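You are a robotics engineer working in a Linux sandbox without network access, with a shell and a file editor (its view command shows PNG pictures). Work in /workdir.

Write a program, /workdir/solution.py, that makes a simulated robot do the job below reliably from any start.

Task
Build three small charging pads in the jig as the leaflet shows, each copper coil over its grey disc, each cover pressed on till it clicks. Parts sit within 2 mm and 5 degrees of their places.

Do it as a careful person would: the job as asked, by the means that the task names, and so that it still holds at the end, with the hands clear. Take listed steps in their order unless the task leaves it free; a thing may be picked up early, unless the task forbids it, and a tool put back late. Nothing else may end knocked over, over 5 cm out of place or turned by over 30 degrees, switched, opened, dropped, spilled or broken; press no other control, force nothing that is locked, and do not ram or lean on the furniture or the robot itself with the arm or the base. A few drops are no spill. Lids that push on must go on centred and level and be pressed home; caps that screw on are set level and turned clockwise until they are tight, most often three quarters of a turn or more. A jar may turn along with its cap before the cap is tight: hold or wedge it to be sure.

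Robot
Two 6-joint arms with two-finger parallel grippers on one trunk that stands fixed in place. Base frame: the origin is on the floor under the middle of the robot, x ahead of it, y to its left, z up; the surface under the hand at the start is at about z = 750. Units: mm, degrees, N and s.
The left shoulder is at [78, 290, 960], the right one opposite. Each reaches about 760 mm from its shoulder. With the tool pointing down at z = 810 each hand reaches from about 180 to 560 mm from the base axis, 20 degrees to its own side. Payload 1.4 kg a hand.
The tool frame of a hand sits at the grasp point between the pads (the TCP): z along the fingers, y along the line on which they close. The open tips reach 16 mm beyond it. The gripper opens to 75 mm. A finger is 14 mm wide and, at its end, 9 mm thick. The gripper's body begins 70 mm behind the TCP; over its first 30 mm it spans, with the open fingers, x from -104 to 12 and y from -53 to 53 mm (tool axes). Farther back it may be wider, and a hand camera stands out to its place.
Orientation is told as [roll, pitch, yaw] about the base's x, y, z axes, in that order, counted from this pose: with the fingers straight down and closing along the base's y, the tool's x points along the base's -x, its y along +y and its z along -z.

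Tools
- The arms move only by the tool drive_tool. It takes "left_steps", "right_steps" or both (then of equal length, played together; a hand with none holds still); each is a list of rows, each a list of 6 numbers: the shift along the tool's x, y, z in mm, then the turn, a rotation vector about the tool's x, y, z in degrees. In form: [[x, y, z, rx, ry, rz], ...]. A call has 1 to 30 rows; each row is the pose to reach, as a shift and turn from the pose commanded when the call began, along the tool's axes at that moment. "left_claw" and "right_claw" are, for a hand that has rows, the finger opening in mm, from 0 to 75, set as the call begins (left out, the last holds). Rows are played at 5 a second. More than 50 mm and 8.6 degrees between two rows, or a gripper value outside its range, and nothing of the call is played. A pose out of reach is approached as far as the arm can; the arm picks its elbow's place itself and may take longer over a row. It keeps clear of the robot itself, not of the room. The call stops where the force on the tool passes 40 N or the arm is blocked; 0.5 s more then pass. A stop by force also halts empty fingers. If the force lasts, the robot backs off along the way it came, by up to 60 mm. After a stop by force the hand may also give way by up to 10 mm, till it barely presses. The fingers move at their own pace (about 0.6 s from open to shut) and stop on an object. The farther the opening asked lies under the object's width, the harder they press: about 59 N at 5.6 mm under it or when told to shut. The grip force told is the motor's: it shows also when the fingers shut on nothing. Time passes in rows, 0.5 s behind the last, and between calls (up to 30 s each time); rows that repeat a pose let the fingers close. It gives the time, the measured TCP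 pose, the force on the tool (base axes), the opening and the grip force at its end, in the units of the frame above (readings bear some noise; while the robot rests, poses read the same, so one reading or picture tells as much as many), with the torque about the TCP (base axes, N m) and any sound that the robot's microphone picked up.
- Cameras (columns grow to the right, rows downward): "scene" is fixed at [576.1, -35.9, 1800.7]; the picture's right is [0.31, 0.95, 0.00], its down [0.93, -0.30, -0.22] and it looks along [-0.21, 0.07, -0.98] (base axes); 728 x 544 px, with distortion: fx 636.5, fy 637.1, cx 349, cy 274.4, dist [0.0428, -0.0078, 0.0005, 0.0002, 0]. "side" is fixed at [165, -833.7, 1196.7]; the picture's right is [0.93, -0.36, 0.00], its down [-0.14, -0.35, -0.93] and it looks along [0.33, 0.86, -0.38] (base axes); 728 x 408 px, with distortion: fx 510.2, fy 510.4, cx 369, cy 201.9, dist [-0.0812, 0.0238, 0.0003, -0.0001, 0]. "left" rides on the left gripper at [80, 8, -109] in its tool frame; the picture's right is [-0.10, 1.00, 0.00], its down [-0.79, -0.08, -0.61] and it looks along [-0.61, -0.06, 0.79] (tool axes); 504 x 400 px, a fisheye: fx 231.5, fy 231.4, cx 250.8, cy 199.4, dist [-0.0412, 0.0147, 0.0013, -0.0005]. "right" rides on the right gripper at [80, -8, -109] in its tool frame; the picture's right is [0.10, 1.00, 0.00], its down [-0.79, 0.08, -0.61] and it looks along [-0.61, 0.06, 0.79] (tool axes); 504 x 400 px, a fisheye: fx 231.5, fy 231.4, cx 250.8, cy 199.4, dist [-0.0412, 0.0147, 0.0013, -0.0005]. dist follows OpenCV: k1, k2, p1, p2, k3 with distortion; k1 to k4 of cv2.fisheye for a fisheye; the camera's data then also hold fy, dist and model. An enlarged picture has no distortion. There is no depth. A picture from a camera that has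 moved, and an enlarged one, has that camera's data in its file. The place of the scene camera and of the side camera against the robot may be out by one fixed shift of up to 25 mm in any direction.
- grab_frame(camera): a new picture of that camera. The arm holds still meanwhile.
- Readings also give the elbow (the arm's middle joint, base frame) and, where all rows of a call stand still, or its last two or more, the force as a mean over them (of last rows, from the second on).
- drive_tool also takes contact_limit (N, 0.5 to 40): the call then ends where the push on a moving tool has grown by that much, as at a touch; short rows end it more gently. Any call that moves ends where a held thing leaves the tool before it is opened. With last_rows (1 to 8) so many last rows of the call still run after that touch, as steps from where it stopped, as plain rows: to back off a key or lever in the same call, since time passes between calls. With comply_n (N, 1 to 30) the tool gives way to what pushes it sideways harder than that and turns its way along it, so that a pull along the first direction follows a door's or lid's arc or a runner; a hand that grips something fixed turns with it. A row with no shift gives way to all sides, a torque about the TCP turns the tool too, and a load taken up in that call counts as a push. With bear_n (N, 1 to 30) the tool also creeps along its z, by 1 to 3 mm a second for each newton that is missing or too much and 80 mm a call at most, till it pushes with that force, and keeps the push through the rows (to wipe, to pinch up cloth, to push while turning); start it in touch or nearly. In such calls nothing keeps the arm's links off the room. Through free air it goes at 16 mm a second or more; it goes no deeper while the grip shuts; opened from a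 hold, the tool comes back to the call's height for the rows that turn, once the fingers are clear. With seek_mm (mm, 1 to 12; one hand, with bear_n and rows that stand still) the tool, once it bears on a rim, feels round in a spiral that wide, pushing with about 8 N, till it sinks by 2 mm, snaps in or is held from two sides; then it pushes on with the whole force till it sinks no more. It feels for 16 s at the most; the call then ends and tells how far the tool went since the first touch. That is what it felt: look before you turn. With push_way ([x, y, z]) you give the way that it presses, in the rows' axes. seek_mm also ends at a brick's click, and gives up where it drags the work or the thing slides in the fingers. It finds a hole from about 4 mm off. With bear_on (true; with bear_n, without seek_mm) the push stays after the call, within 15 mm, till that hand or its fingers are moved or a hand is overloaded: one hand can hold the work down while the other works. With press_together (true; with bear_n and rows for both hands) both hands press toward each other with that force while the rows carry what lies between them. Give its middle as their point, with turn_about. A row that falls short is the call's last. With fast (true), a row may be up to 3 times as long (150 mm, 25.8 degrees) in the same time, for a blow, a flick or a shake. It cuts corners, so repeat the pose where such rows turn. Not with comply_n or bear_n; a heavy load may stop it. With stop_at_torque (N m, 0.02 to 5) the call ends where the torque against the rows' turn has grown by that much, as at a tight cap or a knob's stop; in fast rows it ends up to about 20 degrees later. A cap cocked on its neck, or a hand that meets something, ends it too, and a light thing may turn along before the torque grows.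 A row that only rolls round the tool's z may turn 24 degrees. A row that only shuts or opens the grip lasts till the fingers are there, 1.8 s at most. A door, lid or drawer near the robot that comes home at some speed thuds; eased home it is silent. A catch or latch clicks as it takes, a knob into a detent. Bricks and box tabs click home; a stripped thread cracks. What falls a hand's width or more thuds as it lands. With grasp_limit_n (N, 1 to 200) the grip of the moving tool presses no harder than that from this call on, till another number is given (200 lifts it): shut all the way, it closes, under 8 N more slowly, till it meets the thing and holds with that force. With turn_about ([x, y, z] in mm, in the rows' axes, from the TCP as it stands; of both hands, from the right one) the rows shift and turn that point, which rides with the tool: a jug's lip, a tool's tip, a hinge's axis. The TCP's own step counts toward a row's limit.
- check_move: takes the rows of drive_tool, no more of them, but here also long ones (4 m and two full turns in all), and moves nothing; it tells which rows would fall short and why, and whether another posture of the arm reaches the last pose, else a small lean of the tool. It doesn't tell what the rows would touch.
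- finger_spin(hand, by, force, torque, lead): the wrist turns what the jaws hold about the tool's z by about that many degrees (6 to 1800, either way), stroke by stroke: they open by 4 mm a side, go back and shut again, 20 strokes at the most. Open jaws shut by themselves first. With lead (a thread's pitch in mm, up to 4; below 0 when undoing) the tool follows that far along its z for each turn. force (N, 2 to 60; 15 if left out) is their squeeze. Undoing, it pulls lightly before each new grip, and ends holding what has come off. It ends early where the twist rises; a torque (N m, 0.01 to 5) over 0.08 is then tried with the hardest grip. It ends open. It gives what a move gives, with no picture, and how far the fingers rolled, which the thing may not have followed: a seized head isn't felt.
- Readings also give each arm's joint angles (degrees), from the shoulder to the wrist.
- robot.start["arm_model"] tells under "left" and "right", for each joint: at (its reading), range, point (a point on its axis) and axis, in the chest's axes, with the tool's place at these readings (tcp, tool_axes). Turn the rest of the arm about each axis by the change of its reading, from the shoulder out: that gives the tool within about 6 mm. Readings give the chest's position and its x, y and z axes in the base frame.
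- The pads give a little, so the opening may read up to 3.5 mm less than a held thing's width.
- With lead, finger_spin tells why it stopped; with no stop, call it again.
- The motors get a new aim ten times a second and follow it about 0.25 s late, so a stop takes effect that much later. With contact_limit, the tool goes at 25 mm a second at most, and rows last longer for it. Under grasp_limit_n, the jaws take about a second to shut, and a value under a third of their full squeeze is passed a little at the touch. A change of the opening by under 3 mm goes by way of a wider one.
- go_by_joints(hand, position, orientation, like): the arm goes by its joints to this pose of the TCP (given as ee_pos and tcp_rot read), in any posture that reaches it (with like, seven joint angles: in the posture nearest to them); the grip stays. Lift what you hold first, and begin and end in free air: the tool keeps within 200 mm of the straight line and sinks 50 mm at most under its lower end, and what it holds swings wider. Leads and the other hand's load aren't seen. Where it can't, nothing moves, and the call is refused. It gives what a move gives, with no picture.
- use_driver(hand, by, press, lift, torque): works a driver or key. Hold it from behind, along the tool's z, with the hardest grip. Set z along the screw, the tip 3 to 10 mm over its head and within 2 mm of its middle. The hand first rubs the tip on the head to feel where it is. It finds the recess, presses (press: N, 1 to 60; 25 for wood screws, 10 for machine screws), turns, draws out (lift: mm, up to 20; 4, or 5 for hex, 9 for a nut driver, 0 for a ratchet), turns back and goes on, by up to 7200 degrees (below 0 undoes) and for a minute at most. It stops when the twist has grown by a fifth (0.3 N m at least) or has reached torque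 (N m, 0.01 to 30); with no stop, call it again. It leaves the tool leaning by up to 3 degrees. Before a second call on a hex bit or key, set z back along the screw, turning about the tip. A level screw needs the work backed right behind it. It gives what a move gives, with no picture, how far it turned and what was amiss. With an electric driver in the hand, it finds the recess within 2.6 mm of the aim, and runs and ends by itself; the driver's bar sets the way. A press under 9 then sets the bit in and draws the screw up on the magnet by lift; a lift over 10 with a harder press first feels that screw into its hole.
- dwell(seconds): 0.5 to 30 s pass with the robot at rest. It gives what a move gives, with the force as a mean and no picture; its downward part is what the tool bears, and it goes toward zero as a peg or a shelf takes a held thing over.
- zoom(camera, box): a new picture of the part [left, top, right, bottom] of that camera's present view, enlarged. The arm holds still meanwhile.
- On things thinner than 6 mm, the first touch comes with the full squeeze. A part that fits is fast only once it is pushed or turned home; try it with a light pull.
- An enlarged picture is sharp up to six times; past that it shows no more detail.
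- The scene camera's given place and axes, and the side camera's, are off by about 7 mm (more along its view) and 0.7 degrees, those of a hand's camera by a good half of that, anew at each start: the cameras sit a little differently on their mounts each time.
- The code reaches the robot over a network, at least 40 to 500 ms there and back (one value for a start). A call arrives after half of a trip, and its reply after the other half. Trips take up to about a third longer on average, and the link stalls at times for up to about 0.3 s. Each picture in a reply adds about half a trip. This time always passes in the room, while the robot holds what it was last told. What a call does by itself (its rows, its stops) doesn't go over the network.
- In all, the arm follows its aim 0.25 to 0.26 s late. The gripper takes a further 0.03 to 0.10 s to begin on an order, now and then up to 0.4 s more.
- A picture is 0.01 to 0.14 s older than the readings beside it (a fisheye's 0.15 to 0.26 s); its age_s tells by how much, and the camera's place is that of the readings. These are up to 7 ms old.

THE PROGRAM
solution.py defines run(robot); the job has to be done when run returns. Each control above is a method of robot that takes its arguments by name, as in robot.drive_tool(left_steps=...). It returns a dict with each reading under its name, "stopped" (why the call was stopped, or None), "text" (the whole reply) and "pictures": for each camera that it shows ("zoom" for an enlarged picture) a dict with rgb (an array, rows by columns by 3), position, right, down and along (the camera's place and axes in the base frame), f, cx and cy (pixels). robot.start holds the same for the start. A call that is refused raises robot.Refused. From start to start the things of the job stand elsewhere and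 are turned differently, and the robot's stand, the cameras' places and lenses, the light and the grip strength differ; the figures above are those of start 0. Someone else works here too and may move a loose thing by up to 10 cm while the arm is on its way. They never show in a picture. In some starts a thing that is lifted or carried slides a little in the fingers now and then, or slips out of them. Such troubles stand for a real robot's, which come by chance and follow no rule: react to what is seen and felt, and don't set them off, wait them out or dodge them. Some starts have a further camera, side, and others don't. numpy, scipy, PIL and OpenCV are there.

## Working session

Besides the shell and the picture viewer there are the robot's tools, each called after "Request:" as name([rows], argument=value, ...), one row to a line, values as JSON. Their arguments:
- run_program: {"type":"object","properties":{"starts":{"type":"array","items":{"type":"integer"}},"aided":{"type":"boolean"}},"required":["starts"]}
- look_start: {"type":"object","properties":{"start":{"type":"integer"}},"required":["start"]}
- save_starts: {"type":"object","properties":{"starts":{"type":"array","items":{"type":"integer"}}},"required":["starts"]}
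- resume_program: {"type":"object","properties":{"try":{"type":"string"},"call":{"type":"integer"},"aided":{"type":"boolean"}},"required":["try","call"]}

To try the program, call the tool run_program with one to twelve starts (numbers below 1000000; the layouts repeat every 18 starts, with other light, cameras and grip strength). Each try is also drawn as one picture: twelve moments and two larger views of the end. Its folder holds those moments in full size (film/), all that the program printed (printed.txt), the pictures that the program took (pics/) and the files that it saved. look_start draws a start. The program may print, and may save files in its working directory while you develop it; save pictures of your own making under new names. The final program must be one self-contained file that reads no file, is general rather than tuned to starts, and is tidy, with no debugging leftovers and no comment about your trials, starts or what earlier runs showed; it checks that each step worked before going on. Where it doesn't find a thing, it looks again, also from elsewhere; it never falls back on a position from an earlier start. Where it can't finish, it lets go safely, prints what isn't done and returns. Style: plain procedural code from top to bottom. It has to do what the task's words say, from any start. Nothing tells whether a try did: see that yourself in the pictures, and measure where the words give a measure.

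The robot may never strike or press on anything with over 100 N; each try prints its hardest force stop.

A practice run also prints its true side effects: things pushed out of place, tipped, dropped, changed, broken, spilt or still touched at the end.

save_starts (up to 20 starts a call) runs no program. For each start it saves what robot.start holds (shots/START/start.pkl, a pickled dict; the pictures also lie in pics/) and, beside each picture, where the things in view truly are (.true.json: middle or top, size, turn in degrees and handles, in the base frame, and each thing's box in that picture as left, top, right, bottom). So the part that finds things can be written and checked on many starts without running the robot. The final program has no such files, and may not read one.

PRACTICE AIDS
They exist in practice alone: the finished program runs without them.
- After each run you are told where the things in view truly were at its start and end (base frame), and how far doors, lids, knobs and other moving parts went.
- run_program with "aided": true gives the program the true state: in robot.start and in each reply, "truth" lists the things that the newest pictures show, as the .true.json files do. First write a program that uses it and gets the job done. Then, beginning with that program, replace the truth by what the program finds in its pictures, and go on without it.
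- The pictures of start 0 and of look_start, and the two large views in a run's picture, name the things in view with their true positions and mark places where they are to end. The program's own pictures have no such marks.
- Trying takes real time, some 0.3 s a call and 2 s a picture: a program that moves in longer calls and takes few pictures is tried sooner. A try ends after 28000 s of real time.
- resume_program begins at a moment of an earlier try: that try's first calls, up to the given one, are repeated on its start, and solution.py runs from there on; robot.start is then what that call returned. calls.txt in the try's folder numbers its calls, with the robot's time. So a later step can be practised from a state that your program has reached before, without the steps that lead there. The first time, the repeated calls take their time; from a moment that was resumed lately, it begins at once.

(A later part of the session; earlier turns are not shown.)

```bash
cd /workdir; cat dev/p3_arm.py
```

```text
# ---------------------------------------------------------------- kinematics

LEAST_ELBOW = 27.0
DEAD_BAND = np.array([0.38, 1.35, 0.6, 0.55, 0.75, 0.8])
WOBBLE = 0.42
SHOULDER = np.eye(6)[1]


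def make_arm(start, name):
    spec = start['arm_model'][name]
    chest = pose(start['chest position'], np.array(start['chest axes']).T)
    joints = [k for k, (low, high) in enumerate(spec['range']) if high > low]
    axes = np.array(spec['axis'])[joints] @ chest[:3, :3].T
    limits = np.array(spec['range'])[joints].T + [[5], [-5]]
    limits[0, 2] = LEAST_ELBOW
    return dict(name=name, side=1 if name == 'left' else -1, joints=joints, zero=np.array(spec['at'])[joints],
                points=apply(chest, np.array(spec['point'])[joints]), axes=axes / np.linalg.norm(axes, axis=1)[:, None],
                tool=chest @ pose(spec['tcp'], turn(turn_vector(np.array(spec['tool_axes']).T))), limits=limits,
                rests={(k, sense): [] for k in range(6) for sense in (1, -1)}, sense=np.zeros(6),
                mount=inv(read_pose(start, name)) @ cam_pose(start['pictures'][name]),
                sights=[], holds=None, parked=False, ready=False)


def read_pose(reply, name):
    return pose(reply[name + '_ee_pos'], tool_axes(reply[name + '_tcp_rot']))


def forward(arm, q):
    """The tool's pose as the motors tell it at joint angles q, and its Jacobian."""
    T, points, axes = np.eye(4), np.empty((6, 3)), np.empty((6, 3))
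    for k, (point, axis, angle) in enumerate(zip(arm['points'], arm['axes'], q - arm['zero'])):
        points[k], axes[k] = T[:3, :3] @ point + T[:3, 3], T[:3, :3] @ axis
        R = turn(axis * angle)
        T = T @ pose(point - R @ point, R)
    T = T @ arm['tool']
    return T, np.r_[np.radians(np.cross(axes, T[:3, 3] - points)).T, axes.T]


def solve(arm, T, q, limited=True):
    """Joint angles near q that come closest to the tool pose T, keeping its orientation first."""
    low, high = arm['limits'] if limited else (-360, 360)
    weight = np.array([1, 1, 3, 15, 15, 15.0])
    q = np.clip(q, low, high)
    for _ in range(40):
        A, J = forward(arm, q)
        e, J = gap(A, T) * weight, J * weight[:, None]
        for _ in range(3):
            d = np.linalg.solve(J.T @ J + 1e-3 * np.eye(6), J.T @ e)
            stuck = ((q <= low) & (d < 0)) | ((q >= high) & (d > 0))
            if not stuck.any():
                break
            J[:, stuck] = 0
        before, q = q, np.clip(q + d * min(1, 20 / (np.abs(d).max() + 1e-9)), low, high)
        if np.abs(q - before).max() < 2e-3:
            break
    return q


# ---------------------------------------------------------------- where the hand truly is
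# Each look tells how far the hand lies from its reading. A Gaussian process over joint and base offsets
# carries these sights over to other postures.

def error_basis(arm, q):
    T, J = forward(arm, q)
    B = np.eye(6)
    B[:3, 3:] = np.radians(np.cross(np.eye(3), T[:3, 3] - (400, 0, RESTING))).T
    return np.c_[J, B]


def error_spread(apart, age):
    """Covariance of the twelve offsets between two looks, so many degrees and so many looks apart."""
    steady = np.array([4, 4, 4, 4, 4, 4, 20, 20, 8, 0.3, 0.3, 1.0])
    by_posture = np.array([0.3, 0.4, 0.4, 0.4, 0.4, 0.4, 1.5, 1.5, 1.5, 0.1, 0.1, 0.1])
    passing = np.array([0.2, 0.1, 0.1, 0.15, 0.25, 0.2, 0.6, 0.6, 0.6, 0.1, 0.1, 0.1])
    return (steady ** 2 + by_posture ** 2 * np.exp(-0.5 * (apart[..., None] / 30) ** 2)
            + passing ** 2 * np.exp(-age[..., None] / 3))


def learn_error(arm, T):
    """Takes in that the tool truly is at T now."""
    sights = arm['sights']
    sights.append((arm['q'], error_basis(arm, arm['q']), gap(forward(arm, arm['q'])[0], T)))
    if len(sights) > 60:
        Q = np.array([s[0] for s in sights])
        apart = np.linalg.norm(Q[:, None] - Q, axis=2) + np.tril(np.full((len(Q), len(Q)), 1e3))
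        del sights[apart[:-8].min(1).argmin()]
    Q, F, E = (np.array(column) for column in zip(*sights))
    n = np.arange(len(Q))
    spread = error_spread(np.linalg.norm(Q[:, None] - Q, axis=2), np.abs(n[:, None] - n))
    K = np.einsum('iak,ijk,jbk->iajb', F, spread, F, optimize=True).reshape(E.size, E.size)
    K += np.diag(np.tile([0.005, 0.005, 0.005, 0.002, 0.002, 0.002], len(Q)))
    arm['pulls'] = Q, np.einsum('iak,ia->ik', F, np.linalg.solve(K, E.ravel()).reshape(E.shape))


def arm_error(arm, q):
    if not arm['sights']:
        return np.zeros(6)
    Q, pulls = arm['pulls']
    spread = error_spread(np.linalg.norm(Q - q, axis=1), np.arange(len(Q))[::-1])
    return error_basis(arm, q) @ (spread * pulls).sum(0)


def hand_pose(arm, q=None):
    q = arm['q'] if q is None else q
    return nudged(forward(arm, q)[0], arm_error(arm, q))


def joints_for(arm, T, q):
    """Joint readings near q at which the tool truly is at T."""
    for _ in range(6):
        before, q = q, solve(arm, nudged(T, -arm_error(arm, q)), q)
        if np.abs(q - before).max() < 0.05:
            break
    return q


def posture(arm, T):
    """Joint readings with the elbow up for the true tool pose T, and how far they fall short of it."""
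    way = T[:2, 3] - arm['points'][0, :2]
    q = joints_for(arm, T, np.array([-np.degrees(np.arctan2(way[1], way[0])), 40, 80, 55, 90, 0]))
    e = gap(hand_pose(arm, q), T)
    return q, np.linalg.norm(e[:3]) + 5 * np.linalg.norm(e[3:])


# ---------------------------------------------------------------- moving

def listen(cell, reply):
    """Counts the clicks that a reply tells of."""
    cell['snaps'] += any('heard' in line and 'snap' in line for line in reply.get('text', '').splitlines())
    [print('SOUND', line[:150]) for line in reply.get('text', '').splitlines() if any(w in line.lower() for w in ('sound', 'click', 'hear', 'thud', 'snap'))]  #D
    return reply


def take_readings(cell, reply):
    for arm in cell['arms']:
        name = arm['name']
        arm['q'] = solve(arm, read_pose(reply, name), np.array(reply[name + '_joint angles'])[arm['joints']], False)
        arm['width'] = reply[name + '_gripper_width']
        arm['force'] = np.array(reply[name + '_contact_force'])  #D
        if arm['holds'] and arm['width'] < arm['slip width']:
            print('NOTE slipped', arm['holds']['kind'], arm['width'], reply['time'], hand_pose(arm)[:3, 3])  #D
            arm['holds'].update(T=hand_pose(arm) @ arm['grip'], lost=True)
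            arm['holds'] = None
    cell['time'] = reply['time']  #D
    return listen(cell, reply)


def jump(cell, arm, q):
    """Goes by the joints, which also makes the commanded pose known."""
    arm['aim'] = forward(arm, q + (lags(arm, q, 1) + lags(arm, q, -1)) / 2)[0]
    like = np.zeros(7)
    like[arm['joints']] = q
    try:
        take_readings(cell, cell['robot'].go_by_joints(hand=arm['name'], position=arm['aim'][:3, 3].tolist(),
                                                       orientation=tool_angles(arm['aim']).tolist(), like=like.tolist()))
    except cell['robot'].Refused:
        print('NOTE jump refused')  #D
        arm['aim'] = forward(arm, arm['q'])[0]
    print('   jump miss', arm['q'] - q)  #D


def play(cell, arm, aims, claw=None, **options):
    """Commands the tool through the poses aims, in as many rows and calls as that takes."""
    path = [arm['aim']]
    for T in aims:
        start, d = path[-1], gap(path[-1], T)
        n = int(max(np.linalg.norm(d[:3]) / 48, np.linalg.norm(d[3:]) / 8.2)) + 1
        path += [nudged(start, d * k / n) for k in range(1, n + 1)]
    if claw is not None:
        options[arm['name'] + '_claw'] = float(np.clip(claw, 0, 75))
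    for first in range(1, len(path), 30):
        rows = [gap(np.eye(4), inv(arm['aim']) @ T).tolist() for T in path[first:first + 30]]
        reply = take_readings(cell, cell['robot'].drive_tool(**{arm['name'] + '_steps': rows}, **options))
        arm['aim'] = path[first + len(rows) - 1]
        pickle.dump(dict(name=arm['name'], aim=solve(arm, arm['aim'], arm['q'], False), q=arm['q'], J=forward(arm, arm['q'])[1], w=np.r_[arm['force'], reply[arm['name'] + '_torque']], opt=options, stopped=reply['stopped'], text=reply['text'], held=bool(arm['holds'])), open('moves.pkl', 'ab'))  #D
        [print('REACH', line[:150]) for line in reply['text'].splitlines() if 'out of reach' in line.lower()]  #D
        if reply['stopped']:
            print('STOPPED', reply['stopped'])  #D
            jump(cell, arm, arm['q'])
            break
    return reply


def lags(arm, q, sense):
    """How far behind its aim each joint comes to rest near q when it runs in the direction sense."""
    out = sense * DEAD_BAND
    for k in range(6):
        if arm['rests'][k, sense]:
            Q, lag, trust = (np.array(column[::-1]) for column in zip(*arm['rests'][k, sense][-60:]))
            near, age = np.exp(-0.5 * ((Q - q)[:, :3] ** 2).sum(1) / 10 ** 2), np.arange(len(Q))
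            weight = trust * (0.02 + near * (0.15 + 0.6 ** age))
            out[k] = (weight @ lag + 0.05 * out[k]) / (weight.sum() + 0.05)
    return out


def follow(cell, arm, path, claw=None, push=False):
    """Leads the joints along a path of readings, aiming ahead of each by its lag.

    The wrist's aim wobbles inside its dead band, which keeps the robot's own pose solver from resting early.
    At the end the aim goes to the middle of the dead band, where nothing creeps, unless the hand is to push.
    """
    start = before = arm['q']
    ahead, behind = lags(arm, path[-1], 1), lags(arm, path[-1], -1)
    middle, band = (ahead + behind) / 2, (ahead - behind) / 2
    sense, aims = np.zeros(6), []
    for q in path:
        moves = np.abs(q - before) > 0.03
        sense, before = np.where(moves, np.sign(q - before), sense), np.where(moves, q, before)
        aims.append(q + middle + band * sense)
    rows = np.array([(start + middle + aims[0]) / 2] + aims + aims[-1:] * 3)
    rows[::-1, 5] += WOBBLE * ((-1.0) ** np.arange(len(rows)) * (sense[5] or 1) - sense[5])
    if not push:
        rows = np.vstack([rows, path[-1] + middle + np.r_[0.5 * (band * sense)[:5], -WOBBLE * (sense[5] or 1)], path[-1] + middle])
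    stopped = play(cell, arm, [forward(arm, q)[0] for q in rows], claw)['stopped']
    arm['parked'], arm['sense'] = False, np.where(sense, sense, arm['sense'])
    for k in np.flatnonzero(sense * (not stopped and not push)):
        stuck = abs(arm['q'][k] - start[k]) < min(0.08, 0.5 * abs(path[-1][k] - start[k]))
        lag = sense[k] * np.clip(sense[k] * (aims[-1][k] - arm['q'][k]) + 0.15 * stuck, 0, 2.5 * DEAD_BAND[k])
        arm['rests'][k, sense[k]].append((arm['q'], lag, 0.3 if len(path) > 6 else 1.0))
    print('   move %.1fs' % cell['time'], 'dq', path[-1] - start, 'miss', arm['q'] - path[-1], gap(forward(arm, path[-1])[0], forward(arm, arm['q'])[0])[:3]) if cell.get('loud') else 0  #D
    pickle.dump(dict(name=arm['name'], start=start, goal=path[-1], q=arm['q'], aim=aims[-1], sense=sense, n=len(path), push=push, last=path[-1] - ([start] + path)[-2]), open('follows.pkl', 'ab'))  #D
    return not stopped


def straight(arm, q, T, step):
    """Joint readings that take the tool from where it is at q to the true pose T in a line."""
    here = hand_pose(arm, q)
    d, path = gap(here, T), [q]
    n = int(max(np.linalg.norm(d[:3]) / step, np.linalg.norm(d[3:]) * 4 / step)) + 1
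    for k in range(1, n + 1):
        path.append(joints_for(arm, nudged(here, d * k / n), path[-1]))
    return path[1:]


def move(cell, arm, T, claw=None, step=6.0, push=False):
    return follow(cell, arm, straight(arm, arm['q'], T, step), claw, push)


def tip_gap(A, B):
    """Shift and turn of the fingertips from tool pose A to B: along the hand's heading, across it and up."""
    tip = pose((0, 0, 15))
    return (gap(A @ tip, B @ tip).reshape(2, 3) @ turn((0, 0, yaw_of(B)))).ravel()


def miss(arm, q, T, hover=0):
    """The way from joint angles q to the true pose T, or to the place hover above T on the shoulder's arc."""
    error = tip_gap(hand_pose(arm, q), T)
    if hover:
        arc = tip_gap(hand_pose(arm, q + SHOULDER), T) - error
        error[:2] -= error[2] * arc[:2] / arc[2]
        error[2] += hover
    return error


def adjust(cell, arm, T, tolerance, hover=0, push=False):
    """A short move toward the true pose T by as few joints as will do, since each one lands a little off."""
    q, tolerance = arm['q'], np.array(tolerance)
    error = miss(arm, q, T, hover) / tolerance
    J = np.array([error - miss(arm, q + d, T, hover) / tolerance for d in np.eye(6)]).T
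    options = []
    for used in itertools.product((0, 1), repeat=6):
        d = np.linalg.solve((J * used).T @ (J * used) + 0.01 * np.eye(6), (J * used).T @ error)
        d = np.clip(q + d, *(arm['limits'] + [[-3], [3]])) - q
        scatter = np.where(d * arm['sense'] > 0, 0.08, 0.14) * used
        options.append((((error - J @ d) ** 2).sum() + ((J * scatter) ** 2).sum() + 100 * (not any(used)), d))
    d = min(options, key=lambda o: o[0])[1]
    n = int(np.linalg.norm(J[:3] @ d * tolerance[:3]) / 3) + 1
    return follow(cell, arm, [q + d * k / n for k in range(1, n + 1)], push=push)


def swing(cell, arm, rise, push=False):
    """Raises or lowers the hand by the shoulder alone, whose arc no lag of any joint can bend."""
    q, n = arm['q'], int(abs(rise) / 2.5) + 1
    d = SHOULDER * rise / (forward(arm, q)[1][2] @ SHOULDER)
    return follow(cell, arm, [q + d * k / n for k in range(1, n + 1)], push=push)


def travel(cell, arm, T, claw=None):
    """Rises clear of the things on the table and swings over to the true pose T."""
    here, goal = hand_pose(arm), posture(arm, T)[0]
    low = max(here[2, 3], min(T[2, 3], RESTING + 60))
    path = [arm['q']] + straight(arm, arm['q'], raised(here, low - here[2, 3]), 12)
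    start = path[-1]
    d = gap(hand_pose(arm, start), T)
    n = int(max(np.linalg.norm(d[:3]) / 35, np.linalg.norm(d[3:]) / 7)) + 2
    for t in np.sin(np.arange(1, n + 1) / n * np.pi / 2):
        q = start + (goal - start) * t
        A = hand_pose(arm, q)
        path.append(joints_for(arm, raised(A, low + (T[2, 3] - low) * t - A[2, 3]), q))
    return follow(cell, arm, path[1:], claw)


def set_claw(cell, arm, width, **options):
    return play(cell, arm, [arm['aim']] * 2, width, **options)


def rest_pose(arm):
    return pose((260, 450 * arm['side'], 960), POINTING_DOWN)


def park(cell, arm):
    if not arm['parked']:
        travel(cell, arm, raised(hand_pose(arm), max(0, RESTING + 90 - hand_pose(arm)[2, 3])))
        travel(cell, arm, rest_pose(arm))
        arm['parked'] = True


# ---------------------------------------------------------------- looking with a hand

WIDE_VIEW, FINGER_VIEW = [110, 10, 390, 290], [172, 110, 332, 270]


def snap(cell, arm, box):
    reply = listen(cell, cell['robot'].zoom(camera=arm['name'], box=box))
    TRUTH(cell, reply)  #D
    return dict(reply['pictures']['zoom'])


def TRUTH(cell, reply):  #D
    things = reply.get('truth') or []  #D
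    things = things.get('things', []) if isinstance(things, dict) else things  #D
    if not cell.get('told'): cell['told'] = True; print('truth form', list(reply), str(reply.get('truth'))[:600])  #D
    try:  #D
        known = cell.setdefault('true', set())  #D
        for t in things:  #D
            key = (t['name'], *t['centre'], t.get('tilt', 0))  #D
            if key not in known and cell.get('n', 0) > 3: print('      true', t['name'], [round(v) for v in t['centre']], 'yaw', t['yaw'], 'tilt', t.get('tilt'))  #D
            known.add(key)  #D
    except Exception as e: print('truth error', e)  #D


def fingers(arm, models, T):
    return [dict(model=models[s], T=T @ pose((0, s * (arm['width'] / 2 + 0.17), 0)), sigma=np.zeros(6)) for s in (1, -1)]


def calibrate_mount(cell, arm):
    """Finds where the hand's camera sits from the outlines of the fingers at two openings."""
    bodies = []
    for width in (35, 75):
        set_claw(cell, arm, width)
        pic = snap(cell, arm, FINGER_VIEW)
        bodies += [dict(b, pics=[pic]) for b in fingers(arm, FINGER_OUTLINES, np.eye(4))]
    fits = [fit(None, nudged(arm['mount'], np.r_[shift, 0, 0, 0]), (5, 5, 5, 0.3, 0.3, 0.3), bodies, (16, 10, 6, 4, 2, 1))
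            for shift in ((0, 0, 0), (3, 3, 0), (-3, -3, 0))]
    mount, bodies = max(fits, key=lambda f: overall_match(f[1]))
    print('mount', arm['name'], gap(arm['mount'], mount), np.array([overall_match(f[1]) for f in fits]))  #D
    [DBG(cell, 'mount', b['pics'], mount, [c for c in bodies if c['pics'][0] is b['pics'][0]]) for b in bodies[::2]]  #D
    if overall_match(bodies) > 0.35:
        arm['mount'] = mount
    return overall_match(bodies) > 0.35


def hand_bulk(arm, T):
    return fingers(arm, FINGER_BULKS, T) + [dict(model=PALM, T=T, sigma=np.zeros(6))]


def see_grip(arm, pics):
    """Finds how the part sits in the fingers now, searching wider where it has slid or turned."""
    part, before = arm['holds'], arm['grip']

    def between_pads(T):
        return np.linalg.norm(gap(before, T)[:3]) < 10 and abs(gap(before, T)[1]) < 3

    body = dict(model=part['model'], T=before, sigma=np.array([2, 1, 2, 3, 4, 3.0]))
    bulk = hand_bulk(arm, np.eye(4))
    fits = refit(pics, arm['mount'], body, bulk, allowed=between_pads)
    if not fits or fits[0]['match'] < 0.9 * arm['grip match']:
        turns = [(0, a, 0) for a in range(-32, 33, 8)]
        if part['kind'] == 'cover':
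            square_up = np.degrees(np.cross(before[:3, 1], (0, np.sign(before[1, 1]), 0)))
            turns += [square_up * (a, 0, b) for a in (0, 0.5, 1) for b in (0, 0.5, 1)]
        starts = [nudged(before, np.r_[0, 0, 0, d]) for d in turns]
        fits = refit(pics, arm['mount'], body, bulk, starts, 8, between_pads, level=arm['mount'][:3, 2])
    part['match'] = fits[0]['match'] if fits else 0
    d = gap(before, fits[0]['T']) if fits else np.full(6, 99.)  #D
    print('  NOTE grip changed', d, '%.2f %.2f' % (part['match'], arm['grip match'])) if np.abs(d[:3]).max() > 2 or np.abs(d[3:]).max() > 3 else 0  #D
    if part['match'] > 0.3:
        arm['grip'], arm['grip match'] = fits[0]['T'], max(part['match'], 0.97 * min(arm['grip match'], 0.6))


def locate(arm, pics, world, degrees):
    """The camera's pose and the bodies of world as they best match the pictures, and whether these agree."""
    def scene_from(C):
        T, held = C @ inv(arm['mount']), arm['holds']
        riding = hand_bulk(arm, T) + ([dict(model=held['model'], T=T @ arm['grip'], sigma=np.zeros(6))] if held else [])
        return world + [dict(b, held=True) for b in riding]

    expected, fits = hand_pose(arm) @ arm['mount'], []
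    for reach in (degrees, 2 * degrees + 3):
        cameras = likely_cameras(pics[0], expected, scene_from(expected), reach) if reach else []
        spread = np.repeat([3 + 1.5 * reach, 0.8 + 0.3 * reach], 3)
        for C in cameras + [expected] * (not fits):
            fits.append(fit(pics[:1], C, spread, scene_from(C), (8, 5, 3, 1.5, 1) if reach else (6, 3, 1.5, 1)))
        C, bodies = max(fits, key=lambda f: overall_match(f[1]))
        wide = overall_match(bodies)
        if wide > 0.5:
            break
    if len(pics) > 1:
        C, bodies = fit(pics, C, spread, scene_from(C), (5, 3, 2, 1.5, 1), bodies)
    arm['wide'] = wide  #D
    return C, bodies, overall_match(bodies) > wide - 0.09


def look(cell, arm, degrees=0, loose=None, close=True, veil=None):
    """Matches the map to the hand's pictures and updates the hand's true pose, the map and the grip.

    degrees is how far the view may be from the expected one; loose is a body and how far it may have moved;
    veil is a body that only hides others. A stretched arm sways after a move, so it is given time to calm down.
    """
    hand = hand_pose(arm)
    things = [b for b in cell['bodies'] if not b.get('lost') and b is not arm['holds']
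              and np.linalg.norm(b['T'][:2, 3] - hand[:2, 3]) < (400 if 'slots' in b else 230)]
    world = [dict(b, sigma=np.array(loose[1]) if loose and b is loose[0] else b['sigma']) for b in things]
    if veil:
        world.append(dict(model=dict(veil['model'], W=0 * veil['model']['W']), T=veil['T'], sigma=np.zeros(6)))
    for pause in (0.5 * (arm['q'][2] < 60), 1):
        time.sleep(pause)
        pics = [snap(cell, arm, box) for box in [WIDE_VIEW] + [FINGER_VIEW] * bool(close or arm['holds'])]
        if arm['holds']:
            see_grip(arm, pics)
        C, bodies, agree = locate(arm, pics, world, degrees)
        if agree:
            break
        print('  NOTE swaying %.2f %.2f elbow %.0f' % (arm['wide'], overall_match(bodies), arm['q'][2]))  #D
    T = C @ inv(arm['mount'])
    good = overall_match(bodies) > 0.3 and (len(arm['sights']) < 3 or np.linalg.norm(gap(hand, T)[:3]) < 25)
    print('  look %d %s %.2f' % (cell.get('n', 0), arm['name'][0], overall_match(bodies)), '%.2f' % arm['wide'], 'off', gap(hand, T), ' '.join('%s:%.2f/%d' % (b.get('kind', 'held')[:2], b['match'], b['seen']) for b in bodies if b['seen'] > 15))  #D
    DBG(cell, '%.2f' % overall_match(bodies), pics, C, bodies)  #D
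    arm['view'] = pics, C if good else hand @ arm['mount']
    if not good:
        return False
    learn_error(arm, T)
    for thing, b in zip(things, bodies):
        thing['seen'], thing['match'] = b['seen'], b['match']
        if b['match'] > 0.3:
            least = (0.3, 0.3, 0.3, 0.3, 0.3, 0.05 if 'slots' in thing else 0.3)
            thing['T'], thing['sigma'] = b['T'], np.where(thing['sigma'] > 0, np.maximum(b['left'], least), 0)
            if 'nest' in thing:
                thing['T'] = nudged(thing['nest'], np.clip(gap(thing['nest'], b['T']), -1.2, 1.2))
    return True


def apart_from_others(cell, part):
    """A test of whether a pose is clear of the other parts that could be taken for this one."""
    others = [b['T'][:2, 3] for b in cell['bodies']
              if b is not part and not b.get('lost') and (b['kind'] == part['kind'] or b.get('stocked'))]
    return lambda T: np.linalg.norm(T[:2, 3] - np.reshape(others, (-1, 2)), axis=1).min(initial=99) > 14


def inspect(cell, arm, part, reach, starts=None):
    """Looks how a part lies that may be tilted and up to reach from where it is taken to be, or from the starts."""
    part['lost'] = True
    look(cell, arm, 2, veil=None if starts else part)
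    pics, C = arm['view']
    body = dict(part, sigma=np.array(STRAY_SIGMA if starts else (2, 2, 2, 4, 4, 2.0)))
    fits = refit(pics, C, body, hand_bulk(arm, C @ inv(arm['mount'])), starts or tilted(part['T'], [10]), reach,
                 apart_from_others(cell, part), 10 if starts else 5)
    print('  inspect', np.array([b['score'] for b in fits]), gap(part['T'], fits[0]['T']) if fits else '')  #D
    DBG(cell, 'inspect', pics, C, fits[:1])  #D
    if fits and fits[0]['score'] > (0.35 if starts else 0.3):
        part.update(T=fits[0]['T'], sigma=np.array([1, 1, 1, 2, 2, 1.0]), lost=False)
    return not part['lost']


def DBG(cell, text, pics, C, bodies):  #D
    n = cell['n'] = cell.get('n', 0) + 1  #D
    keep = [{k: (b[k] if k != 'model' else next((name for name, m in MODELS.items() if m is b[k]), None)) for k in ('model', 'T', 'sigma', 'held', 'match', 'seen') if k in b} for b in bodies]  #D
    views = [dict(pic={k: v for k, v in pic.items() if isinstance(k, str) and k not in ('slopes', 'rgb')}, jpg=cv2.imencode('.png', pic['rgb'])[1], marks=[(outline(pic, C, b, bodies)[1].astype(np.float32), bool(b.get('held'))) for b in bodies]) for pic in pics]  #D
    pickle.dump(dict(views=views, C=C, bodies=keep, text=text), open('look%03d.pkl' % (n - 1), 'wb'))  #D


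def wake(cell, arm):
    """Parks the other arm and, the first time, finds out where this one's hand and camera truly are."""
    for other in cell['arms']:
        if other is not arm:
            park(cell, other)
    jig = cell['jig']['T']
    for x, y, z in ((70, 80, 130), (30, 100, 150), (100, 40, 140)):
        if not arm['ready']:
            travel(cell, arm, pose(apply(jig, (x, y * arm['side'], z)), POINTING_DOWN))
            arm['ready'] = calibrate_mount(cell, arm) and look(cell, arm, 14, close=False)
    return arm['ready']
```

```bash
cd /workdir; cat dev/p2_vis.py
```

```text
# ---------------------------------------------------------------- matching models to pictures
# A body is a dict with a model, its pose T and sigma, how far T may be off (0 where it is fixed).

def cam_pose(pic):
    R = np.array([pic['right'], pic['down'], pic['along']], float).T
    return pose(pic['position'], turn(turn_vector(R)))


def pixels(pic, Q):
    """Pixels of points given in the camera's frame."""
    z = np.maximum(Q[..., 2], 1.0)
    return np.stack([pic['cx'] + pic['f'] * Q[..., 0] / z, pic['cy'] + pic['f'] * Q[..., 1] / z], -1)


def sample(img, U):
    U = np.asarray(U, np.float32)
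    return cv2.remap(img, U[..., 0].copy(), U[..., 1].copy(), cv2.INTER_LINEAR, borderMode=cv2.BORDER_REPLICATE)


def without_windings(img):
    """The picture with its copper evened out, so that no winding passes for a coil's rim."""
    copper = np.float32(img[..., 0] - img[..., 1] > 0.2 * img[..., 0] + 4)
    copper = cv2.erode(cv2.dilate(copper, np.ones((5, 5))), np.ones((7, 7)))
    even = cv2.GaussianBlur(img * copper[..., None], (0, 0), 3) / (cv2.GaussianBlur(copper, (0, 0), 3)[..., None] + 1e-6)
    return np.where(copper[..., None], even, img)


def slopes(pic):
    if 'slopes' not in pic:
        img = cv2.GaussianBlur(np.sqrt(without_windings(pic['rgb'].astype(np.float32)) + 10) * 20, (0, 0), 0.8)
        pic['slopes'] = cv2.Scharr(img, -1, 1, 0) / 32, cv2.Scharr(img, -1, 0, 1) / 32
    return pic['slopes']


def hidden(body, eye, P):
    """Which points P lie behind the body's solids as seen from eye."""
    m, back = body['model'], inv(body['T'])
    P, eye = apply(back, P), apply(back, eye)
    V = eye - P
    V /= np.linalg.norm(V, axis=1, keepdims=True)
    to_ball = m['balls'][:, None, :3] - P
    along, radius = (to_ball * V).sum(2), m['balls'][:, 3:]
    passes = (along > -radius) & ((to_ball ** 2).sum(2) - along ** 2 < radius ** 2)
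    out = np.zeros(len(P), bool)
    for k in np.flatnonzero(passes.any(1)):
        near, planes = passes[k], m['solids'][k]['planes']
        rate = V[near] @ planes[:, :3].T
        t = (planes[:, 3] - 0.02 - P[near] @ planes[:, :3].T) / np.where(np.abs(rate) < 1e-9, 1e-9, rate)
        ends = np.array([np.where(rate <= -1e-9, t, 0.1).max(1).clip(0.1), np.where(rate > -1e-9, t, 1e9).min(1)])
        blocked = ends[0] < ends[1]
        for x, y, r in m['solids'][k]['holes']:
            blocked &= np.linalg.norm(P[near, :2] + ends[..., None] * V[near, :2] - (x, y), axis=2).max(0) > r
        out[near] |= blocked
    return out


def outline(pic, C, body, others):
    """The body's edge points that show from camera pose C: places, pixels, outward normals, weights, tones."""
    m = body['model']
    B = inv(C) @ body['T']
    V = inv(B)[:3, 3] - m['P']
    V /= np.linalg.norm(V, axis=1, keepdims=True)
    f1, f2 = (V * m['N1']).sum(1), (V * m['N2']).sum(1)
    crease = (m['N1'] * m['N2']).sum(1) < 0.8
    Q = apply(B, m['P'])
    U = pixels(pic, Q)
    keep = ((f1 * f2 < 0) | (crease & (f1 > 0.08) & (f2 > 0.08))) & (Q[:, 2] > 20) & (m['W'] > 0)
    keep &= (U > 3).all(1) & (U < np.array(pic['rgb'].shape[1::-1]) - 4).all(1) & (Q[:, 2] < pic['f'] * 1.1)
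    i = np.flatnonzero(keep)
    P = apply(body['T'], m['P'])
    for other in others:
        if len(i):
            i = i[~hidden(other, C[:3, 3], P[i])]
    T = pixels(pic, Q[i] + 0.1 * m['D'][i] @ B[:3, :3].T) - U[i]
    size = np.linalg.norm(T, axis=1) + 1e-9
    N = np.c_[-T[:, 1], T[:, 0]] / size[:, None]
    rim = (f1 * f2 < 0)[i, None]
    N1, N2 = m['N1'][i], m['N2'][i]
    drop = np.round(N1[:, 2:] - N2[:, 2:])
    out = np.where(rim, N1 + N2, (N2 - N1) * np.where(drop < 0, -1, 1))
    N[((pixels(pic, Q[i] + 0.1 * out @ B[:3, :3].T) - U[i]) * N).sum(1) < 0] *= -1
    return P[i], U[i], N, m['W'][i] * np.minimum(1, size * 10 / 3), np.where(rim, m['tone'][i], np.abs(drop))


def edge_peaks(pic, U, N, tone, reach, keep=4):
    """Offsets along the normals N of the strongest picture edges near U, and their strengths (0 to 1)."""
    s = np.arange(-reach, reach + 1, dtype=np.float32)
    T = np.c_[N[:, 1], -N[:, 0]]
    X = U[:, None] + s[None, :, None] * N[:, None]
    gx, gy = (sum(sample(g, X + k * T[:, None]) for k in (-1.5, 0, 1.5)) / 3 for g in slopes(pic))
    across = gx * N[:, None, :1] + gy * N[:, None, 1:]
    g = np.sqrt((across ** 2).mean(2))
    wrong = (across * tone[:, None]).sum(2)[:, 1:-1] > 0
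    skew = np.sqrt(((gx * T[:, None, :1] + gy * T[:, None, 1:]) ** 2).mean(2))
    a, b, c = g[:, :-2], g[:, 1:-1], g[:, 2:]
    clear = np.maximum(b - 1.5 * skew[:, 1:-1] - 0.5, 0)
    power = np.where((b > a) & (b >= c) & ~wrong, clear / (clear + 4), 0)
    at = s[1:-1] + 0.5 * (a - c) / np.minimum(a - 2 * b + c, -1e-6) * (power > 0)
    best = np.argsort(-power * np.exp(-0.3 * (s[1:-1] / reach) ** 2), 1)[:, :keep]
    return np.take_along_axis(at, best, 1), np.take_along_axis(power, best, 1)


def fit(pics, C, cam_sigma, bodies, widths, guess=None, hiders=()):
    """Moves the camera pose C and copies of the bodies till their edges lie on the picture's edges.

    A body marked held rides with the camera, and one may bring its own pics. Returns the camera pose and the
    copies, each with seen (how much edge is in view), match (0 to 1) and left (the sigma that remains).
    """
    start, bodies, C0 = bodies, [dict(b, seen=0.0, match=0.0, left=b['sigma']) for b in bodies], C
    sigma = np.concatenate([cam_sigma] + [b['sigma'] for b in bodies]).astype(float)
    free = np.flatnonzero(sigma > 0)
    x, left = np.zeros(len(sigma)), np.zeros(len(sigma))
    if guess:
        bodies = [dict(b, T=other['T']) for b, other in zip(bodies, guess)]
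        x[6:] = np.concatenate([gap(a['T'], b['T']) for a, b in zip(start, bodies)]) * (sigma[6:] > 0)
    for width in widths:
        rows = []
        for k, b, view in [(k, b, view) for k, b in enumerate(bodies) for view in b.get('pics', pics)]:
            P, U, N, weight, tone = outline(view, C, b, [*bodies, *hiders])
            if len(P):
                Q = apply(inv(C), P)
                G = np.c_[N, -(N * Q[:, :2]).sum(1) / Q[:, 2]] * (view['f'] / Q[:, 2:]) @ C[:3, :3].T
                J = np.zeros((len(P), len(sigma)))
                J[:, 6 + 6 * k:12 + 6 * k] = np.c_[G, np.radians(np.cross(P - b['T'][:3, 3], G))]
                if not b.get('held'):
                    J[:, :6] = -np.c_[G, np.radians(np.cross(P - C[:3, 3], G))]
                at, power = edge_peaks(view, U, N, tone, int(2.5 * width + 2))
                rows.append((J[:, free], at, power, weight, np.full(len(P), k)))
        if not rows:
            break
        J, at, power, weight, owner = (np.concatenate(r) for r in zip(*rows))
        d = np.zeros(len(free))
        for w in np.geomspace(width, max(0.8, width / 2), 6):
            pull = power * np.exp(-0.5 * ((at - (J @ d)[:, None]) / w) ** 2)
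            trust = weight * pull.sum(1) / (pull.sum(1) + 0.3) / (3 * w * w)
            aim = (pull * at).sum(1) / (pull.sum(1) + 1e-9)
            H = (J.T * trust) @ J + np.diag(sigma[free] ** -2.0)
            d = np.linalg.solve(H, J.T @ (trust * aim) - x[free] / sigma[free] ** 2)
        x[free] += d
        left[free] = np.sqrt(np.diag(np.linalg.inv(H)))
        C = nudged(C0, x[:6])
        hit = (power * np.exp(-0.5 * ((at - (J @ d)[:, None]) / 1.2) ** 2)).max(1)
        for k, b in enumerate(bodies):
            own = slice(6 + 6 * k, 12 + 6 * k)
            b['T'] = (C @ inv(C0) if b.get('held') else np.eye(4)) @ nudged(start[k]['T'], x[own])
            b['left'] = left[own].copy()
            b['seen'] = weight[owner == k].sum()
            b['match'] = (weight * hit)[owner == k].sum() / (b['seen'] + 1e-9)
    return C, bodies


def overall_match(bodies):
    bodies = [b for b in bodies if not b.get('held')]
    return sum(b['match'] * b['seen'] for b in bodies) / (sum(b['seen'] for b in bodies) + 10)


def edge_maps(pic, cell):
    """Edge strength on a grid of cell pixels: 16 directions in which the picture darkens, then 8 of either sign."""
    if ('maps', cell) not in pic:
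        gx, gy = (g @ np.float32([0.7, 0.15, 0.15]) for g in slopes(pic))
        size = np.hypot(gx, gy) + 1e-6
        g = np.maximum(size - 1, 0)
        g /= g + 5
        maps = []
        for a in np.arange(16) * np.pi / 8:
            along = np.maximum(-(gx * np.float32(np.cos(a)) + gy * np.float32(np.sin(a))) / size, 0)
            maps.append(cv2.dilate(g * along ** 12, np.ones((cell + 1, cell + 1), np.uint8)))
        maps += [np.maximum(maps[k], maps[k + 8]) for k in range(8)]
        maps = np.array([cv2.GaussianBlur(m, (0, 0), 0.5 * cell)[::cell, ::cell] for m in maps])
        pic['maps', cell] = maps - maps.mean((1, 2), keepdims=True)
    return pic['maps', cell]


def probes(pic, C, bodies, others, count):
    """An even choice of the edge points that show, and the edge map that belongs to each."""
    P, _, N, W, tone = (np.concatenate(r) for r in zip(*(outline(pic, C, b, others) for b in bodies)))
    if len(P) == 0:
        return P, np.zeros(0, int)
    pick = np.unique(np.searchsorted(np.cumsum(W), np.linspace(0, W.sum() * 0.999, count)))
    bins = np.round(np.arctan2(N[:, 1], N[:, 0]) * 8 / np.pi).astype(int)
    return P[pick], np.where(tone[:, 0] == 0, 16 + bins % 8, (bins + 8 * (tone[:, 0] < 0)) % 16)[pick]


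def best_shifts(pic, cell, U, bins, reach):
    """Shifts in pixels, up to reach, at which the points U fall on edges, as (score, shift)."""
    maps = edge_maps(pic, cell)
    ru, rv = np.ceil(np.array(reach) / cell).astype(int)
    score = np.zeros((2 * rv + 1, 2 * ru + 1), np.float32)
    for k, (u, v) in zip(bins, np.round(U / cell).astype(int) - (ru, rv)):
        patch = maps[k, max(v, 0):max(v + 2 * rv + 1, 0), max(u, 0):max(u + 2 * ru + 1, 0)]
        score[max(-v, 0):, max(-u, 0):][:patch.shape[0], :patch.shape[1]] += patch
    top = (score == cv2.dilate(score, np.ones((3, 3), np.uint8))) & (score > max(0.55 * score.max(), 0))
    return [(score[v, u] / len(U), np.array([u - ru, v - rv]) * cell) for v, u in zip(*np.nonzero(top))]


def distinct(found, apart, count):
    """The best few of (score, place, value) whose places differ."""
    kept = []
    for item in sorted(found, key=lambda f: -f[0]):
        if len(kept) < count and all(np.abs(item[1] - other[1]).sum() > apart for other in kept):
            kept.append(item)
    return [value for _, _, value in kept]


def likely_cameras(pic, C, bodies, degrees, count=3):
    """Camera poses within about so many degrees of C from which the bodies' edges fall on the picture's."""
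    P, bins = probes(pic, C, [b for b in bodies if not b.get('held')], bodies, 350)
    if len(P) < 10:
        return []
    mid = P[np.argsort(np.linalg.norm(P - C[:3, 3], axis=1))[:len(P) * 2 // 3]].mean(0)
    ray = mid - C[:3, 3]
    reach = np.radians(degrees) * pic['f'] * 1.2
    steps = np.linspace(-1, 1, 3 if degrees < 9 else 5) * degrees
    found = []
    for roll, closer in itertools.product(0.5 * steps, 0.008 * steps):
        K = nudged(C, np.r_[closer * ray, roll * ray / np.linalg.norm(ray)])
        for score, shift in best_shifts(pic, 4, pixels(pic, apply(inv(K), P)), bins, (reach, reach)):
            found.append((score, shift, (K, shift)))
    out = []
    for K, shift in distinct(found, 5, count):
        q = apply(inv(K), mid)
        way = K[:3, :2] @ shift * q[2] / pic['f']
        swing = np.cross(mid + way - K[:3, 3], mid - K[:3, 3]) / (q @ q)
        out.append(nudged(K, np.r_[-0.5 * way, 0.5 * np.degrees(swing)]))
    return out


def refit(pics, C, body, hiders, starts=(), reach=0, allowed=None, count=5, level=UP):
    """Fits of one body, best first: from where it is taken to be and from places around the poses starts.

    These places lie up to reach away, across the direction level. Poses seen edge-on or not allowed are left out.
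    """
    def sound(T):
        ray = C[:3, 3] - T[:3, 3]
        return ray @ T[:3, 2] > 0.22 * np.linalg.norm(ray) and (not allowed or allowed(T))

    pic, found = pics[0], []
    for T in starts:
        moved, q = dict(body, T=T), apply(inv(C), T[:3, 3])
        P, bins = probes(pic, C, [moved], hiders + [moved], 150)
        if len(P) > 20:
            for score, shift in best_shifts(pic, 2, pixels(pic, apply(inv(C), P)), bins, [reach * pic['f'] / q[2]] * 2):
                ray = C[:3, :3] @ (q + np.r_[shift * q[2] / pic['f'], 0])
                place = pose(C[:3, 3] + ray * ((T[:3, 3] - C[:3, 3]) @ level) / (ray @ level), T[:3, :3])
                if sound(place):
                    found.append((score, np.r_[place[:3, 3], 12 * T[:3, :2].ravel()], place))
    fits = [fit(pics, C, np.zeros(6), [dict(body, T=T)], (6, 4, 2.5, 1.5, 1, 1), hiders=hiders)[1][0]
            for T in [body['T']] + distinct(found, 3, count)]
    for b in fits:
        b['score'] = b['match'] * b['seen'] / (b['seen'] + 10) + 0.03 * (b is fits[0])
    return sorted((b for b in fits if sound(b['T'])), key=lambda b: -b['score'])


# ---------------------------------------------------------------- the view from above

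AREA_X, AREA_Y, SCALE = (190, 750), (-540, 540), 1.5
TRAY_SIGMA, PART_SIGMA, STRAY_SIGMA = (2, 2, 0, 0, 0, 0.4), (2, 2, 0, 0, 0, 1.0), (3, 3, 3, 6, 6, 4.0)


def overhead(robot):
    """One straight-down picture of the work area, put together from enlarged views of the scene camera."""
    scene = robot.start['pictures']['scene']
    eye, size = np.array(scene['position'], float), np.array(scene['rgb'].shape[1::-1])
    top = dict(position=eye, right=(0, 1, 0), down=(1, 0, 0), along=(0, 0, -1), f=SCALE * (eye[2] - RESTING),
               cx=SCALE * (eye[1] - AREA_Y[0]), cy=SCALE * (eye[0] - AREA_X[0]))
    x, y = np.meshgrid(np.arange(*AREA_X, 1 / SCALE), np.arange(*AREA_Y, 1 / SCALE), indexing='ij')
    P = np.stack([x, y, np.full_like(x, RESTING)], -1)
    total, weight = np.zeros(P.shape, np.float32), np.full(x.shape + (1,), 1e-6, np.float32)
    for strip in np.array_split(P[::20, ::20], 2, 0):
        for patch in np.array_split(strip, 3, 1):
            U = pixels(scene, apply(inv(cam_pose(scene)), patch.reshape(-1, 3)))
            half = np.minimum((np.ptp(U, axis=0) + 24) / size, 1).max() * size / 2
            mid = np.clip((U.min(0) + U.max(0)) / 2, half, size - half)
            pic = robot.zoom(camera='scene', box=np.r_[mid - half, mid + half].tolist())['pictures']['zoom']
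            U = pixels(pic, apply(inv(cam_pose(pic)), P))
            inside = np.minimum(U, np.array(pic['rgb'].shape[1::-1]) - 1 - U).min(2, keepdims=True).clip(0) ** 3
            total += sample(pic['rgb'], U) * inside
            weight += inside
    return dict(top, rgb=(total / weight).astype(np.uint8))


def likely_poses(top, C, stock, yaws, count, z=RESTING):
    """Where on the table a group of (kind, pose in the group) may lie, best first."""
    x, found = np.mean(AREA_X), []
    for y, yaw in itertools.product((-300, 0, 300), yaws):
        bodies = [dict(model=MODELS[kind], T=flat(x, y, z, yaw) @ T) for kind, T in stock]
        P, bins = probes(top, C, bodies, bodies, 60 + 60 * min(len(stock), 4))
        reach = np.array([170, np.ptp(AREA_X) / 2]) * SCALE
        for score, shift in best_shifts(top, 3, pixels(top, apply(inv(C), P)), bins, reach):
            way = C[:3, :2] @ shift * (C[2, 3] - z) / top['f']
            found.append((score, way + (x, y, 0), flat(*(way + (x, y, z)), yaw)))
    return distinct(found, 12, count)


def find_fixture(top, C, kind, stock, known):
    """The best fit of a fixture and its parts, away from the known bodies: the camera's pose and the new bodies."""
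    group = [(kind, np.eye(4))] + stock
    yaws = np.arange(-20, 21, 2) if 'rack' in kind else np.arange(-9, 10, 1.5)
    fits = []
    places = [T for T in likely_poses(top, C, group, yaws, 8) if all(np.linalg.norm((b['T'] - T)[:2, 3]) > 60 for b in known)]
    for T in places[:3]:
        bodies = [dict(kind=k, model=MODELS[k], T=T @ slot, sigma=np.zeros(6)) for k, slot in group]
        K, bodies = fit([top], C, (10, 10, 2 if known else 20, 0, 0, 2), bodies, (6, 4, 3, 2, 1))
        level = raised(C, K[2, 3] - C[2, 3])
        fits.append((level, [dict(b, T=level @ inv(K) @ b['T']) for b in bodies]))
    return max(fits, key=lambda f: overall_match(f[1]), default=(C, []))


def colours(top, C, part):
    """The colours that the picture shows within the part's outline."""
    P = part['model']['P'][::3] * (0.72, 0.72, 1)
    return np.log(sample(top['rgb'], pixels(top, apply(inv(C) @ part['T'], P))[None])[0] + 25.0)


def from_above(top, C, part, allowed, reach):
    """Places at any turn, within reach of where the part last was, that show its shape and colour, best first."""
    yaws, tilts = ([0], [25, 42]) if part['kind'] in ROUND else (range(0, 360, 8), [])
    starts = [S for yaw in yaws for S in tilted(flat(*part['T'][:2, 3], TABLE + 12, yaw), tilts)]

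    def likeness(T):
        return np.exp(-(np.median(np.abs(colours(top, C, dict(part, T=T)) - part['colours']), axis=0).max() / 0.6) ** 2)

    fits = refit([top], C, dict(part, sigma=np.array(STRAY_SIGMA)), [], starts, reach, lambda T: allowed(T) and likeness(T) > 0.3, 16)
    found = [(b['score'] * likeness(b['T']), b['T'][:2, 3], b['T']) for b in fits]
    print('  above', [('%.2f %.2f' % (b['score'], likeness(b['T'])), b['T'][:2, 3].round().tolist(), round(tilt_of(b['T']))) for b in distinct([(f[0], f[1], b) for f, b in zip(found, fits)], 20, 4)])  #D
    return distinct([f for f in found if f[0] > 0.2], 20, 3)


def survey(robot):
    """The fixtures and parts as bodies, and the scene camera's pose; no bodies where a fixture is not found."""
    top = overhead(robot)
    C, bodies = cam_pose(top), []
    pickle.dump({k: v for k, v in top.items() if isinstance(k, str)}, open('top.pkl', 'wb'))  #D
    for kind, stock in STOCK:
        C, group = find_fixture(top, C, kind, stock, bodies)
        print('survey', kind, '%.2f' % overall_match(group), group[0]['T'][:3, 3], '%.1f' % yaw_of(group[0]['T']), C[:3, 3], np.array([b['match'] for b in group]))  #D
        if overall_match(group) < 0.25:
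            return [], C
        group[0]['slots'] = stock
        group[0]['T'] = raised(group[0]['T'], 2 * (kind == 'jig'))
        group[0]['sigma'] = np.zeros(6) if kind == 'jig' else np.array(TRAY_SIGMA)
        for part in group[1:]:
            part.update(sigma=np.array(PART_SIGMA), tray=group[0], stocked=True, colours=colours(top, C, part))
        bodies += group
    return bodies, C


def follow_tray(top, C, tray, bodies):
    """Moves a tray and the parts still on it in the map, if the picture shows it somewhere else."""
    group = [tray] + [b for b in bodies if b.get('tray') is tray and b['stocked']]
    stock = [(b['kind'], inv(tray['T']) @ b['T']) for b in group[1:]]
    found = find_fixture(top, C, tray['kind'], stock, [b for b in bodies if 'slots' in b and b is not tray])[1]
    if overall_match(found) > 0.35:
        d = gap(tray['T'], found[0]['T'])
        print('  tray', tray['kind'], '%.2f' % overall_match(found), d)  #D
        if 5 < np.hypot(d[0], d[1]) + 2 * abs(d[5]) < 200:
            for old, new in zip(group, found):
                old['T'] = flat(*new['T'][:2, 3], old['T'][2, 3], yaw_of(new['T']))
                old['sigma'] = np.array(TRAY_SIGMA if old is tray else PART_SIGMA)
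```

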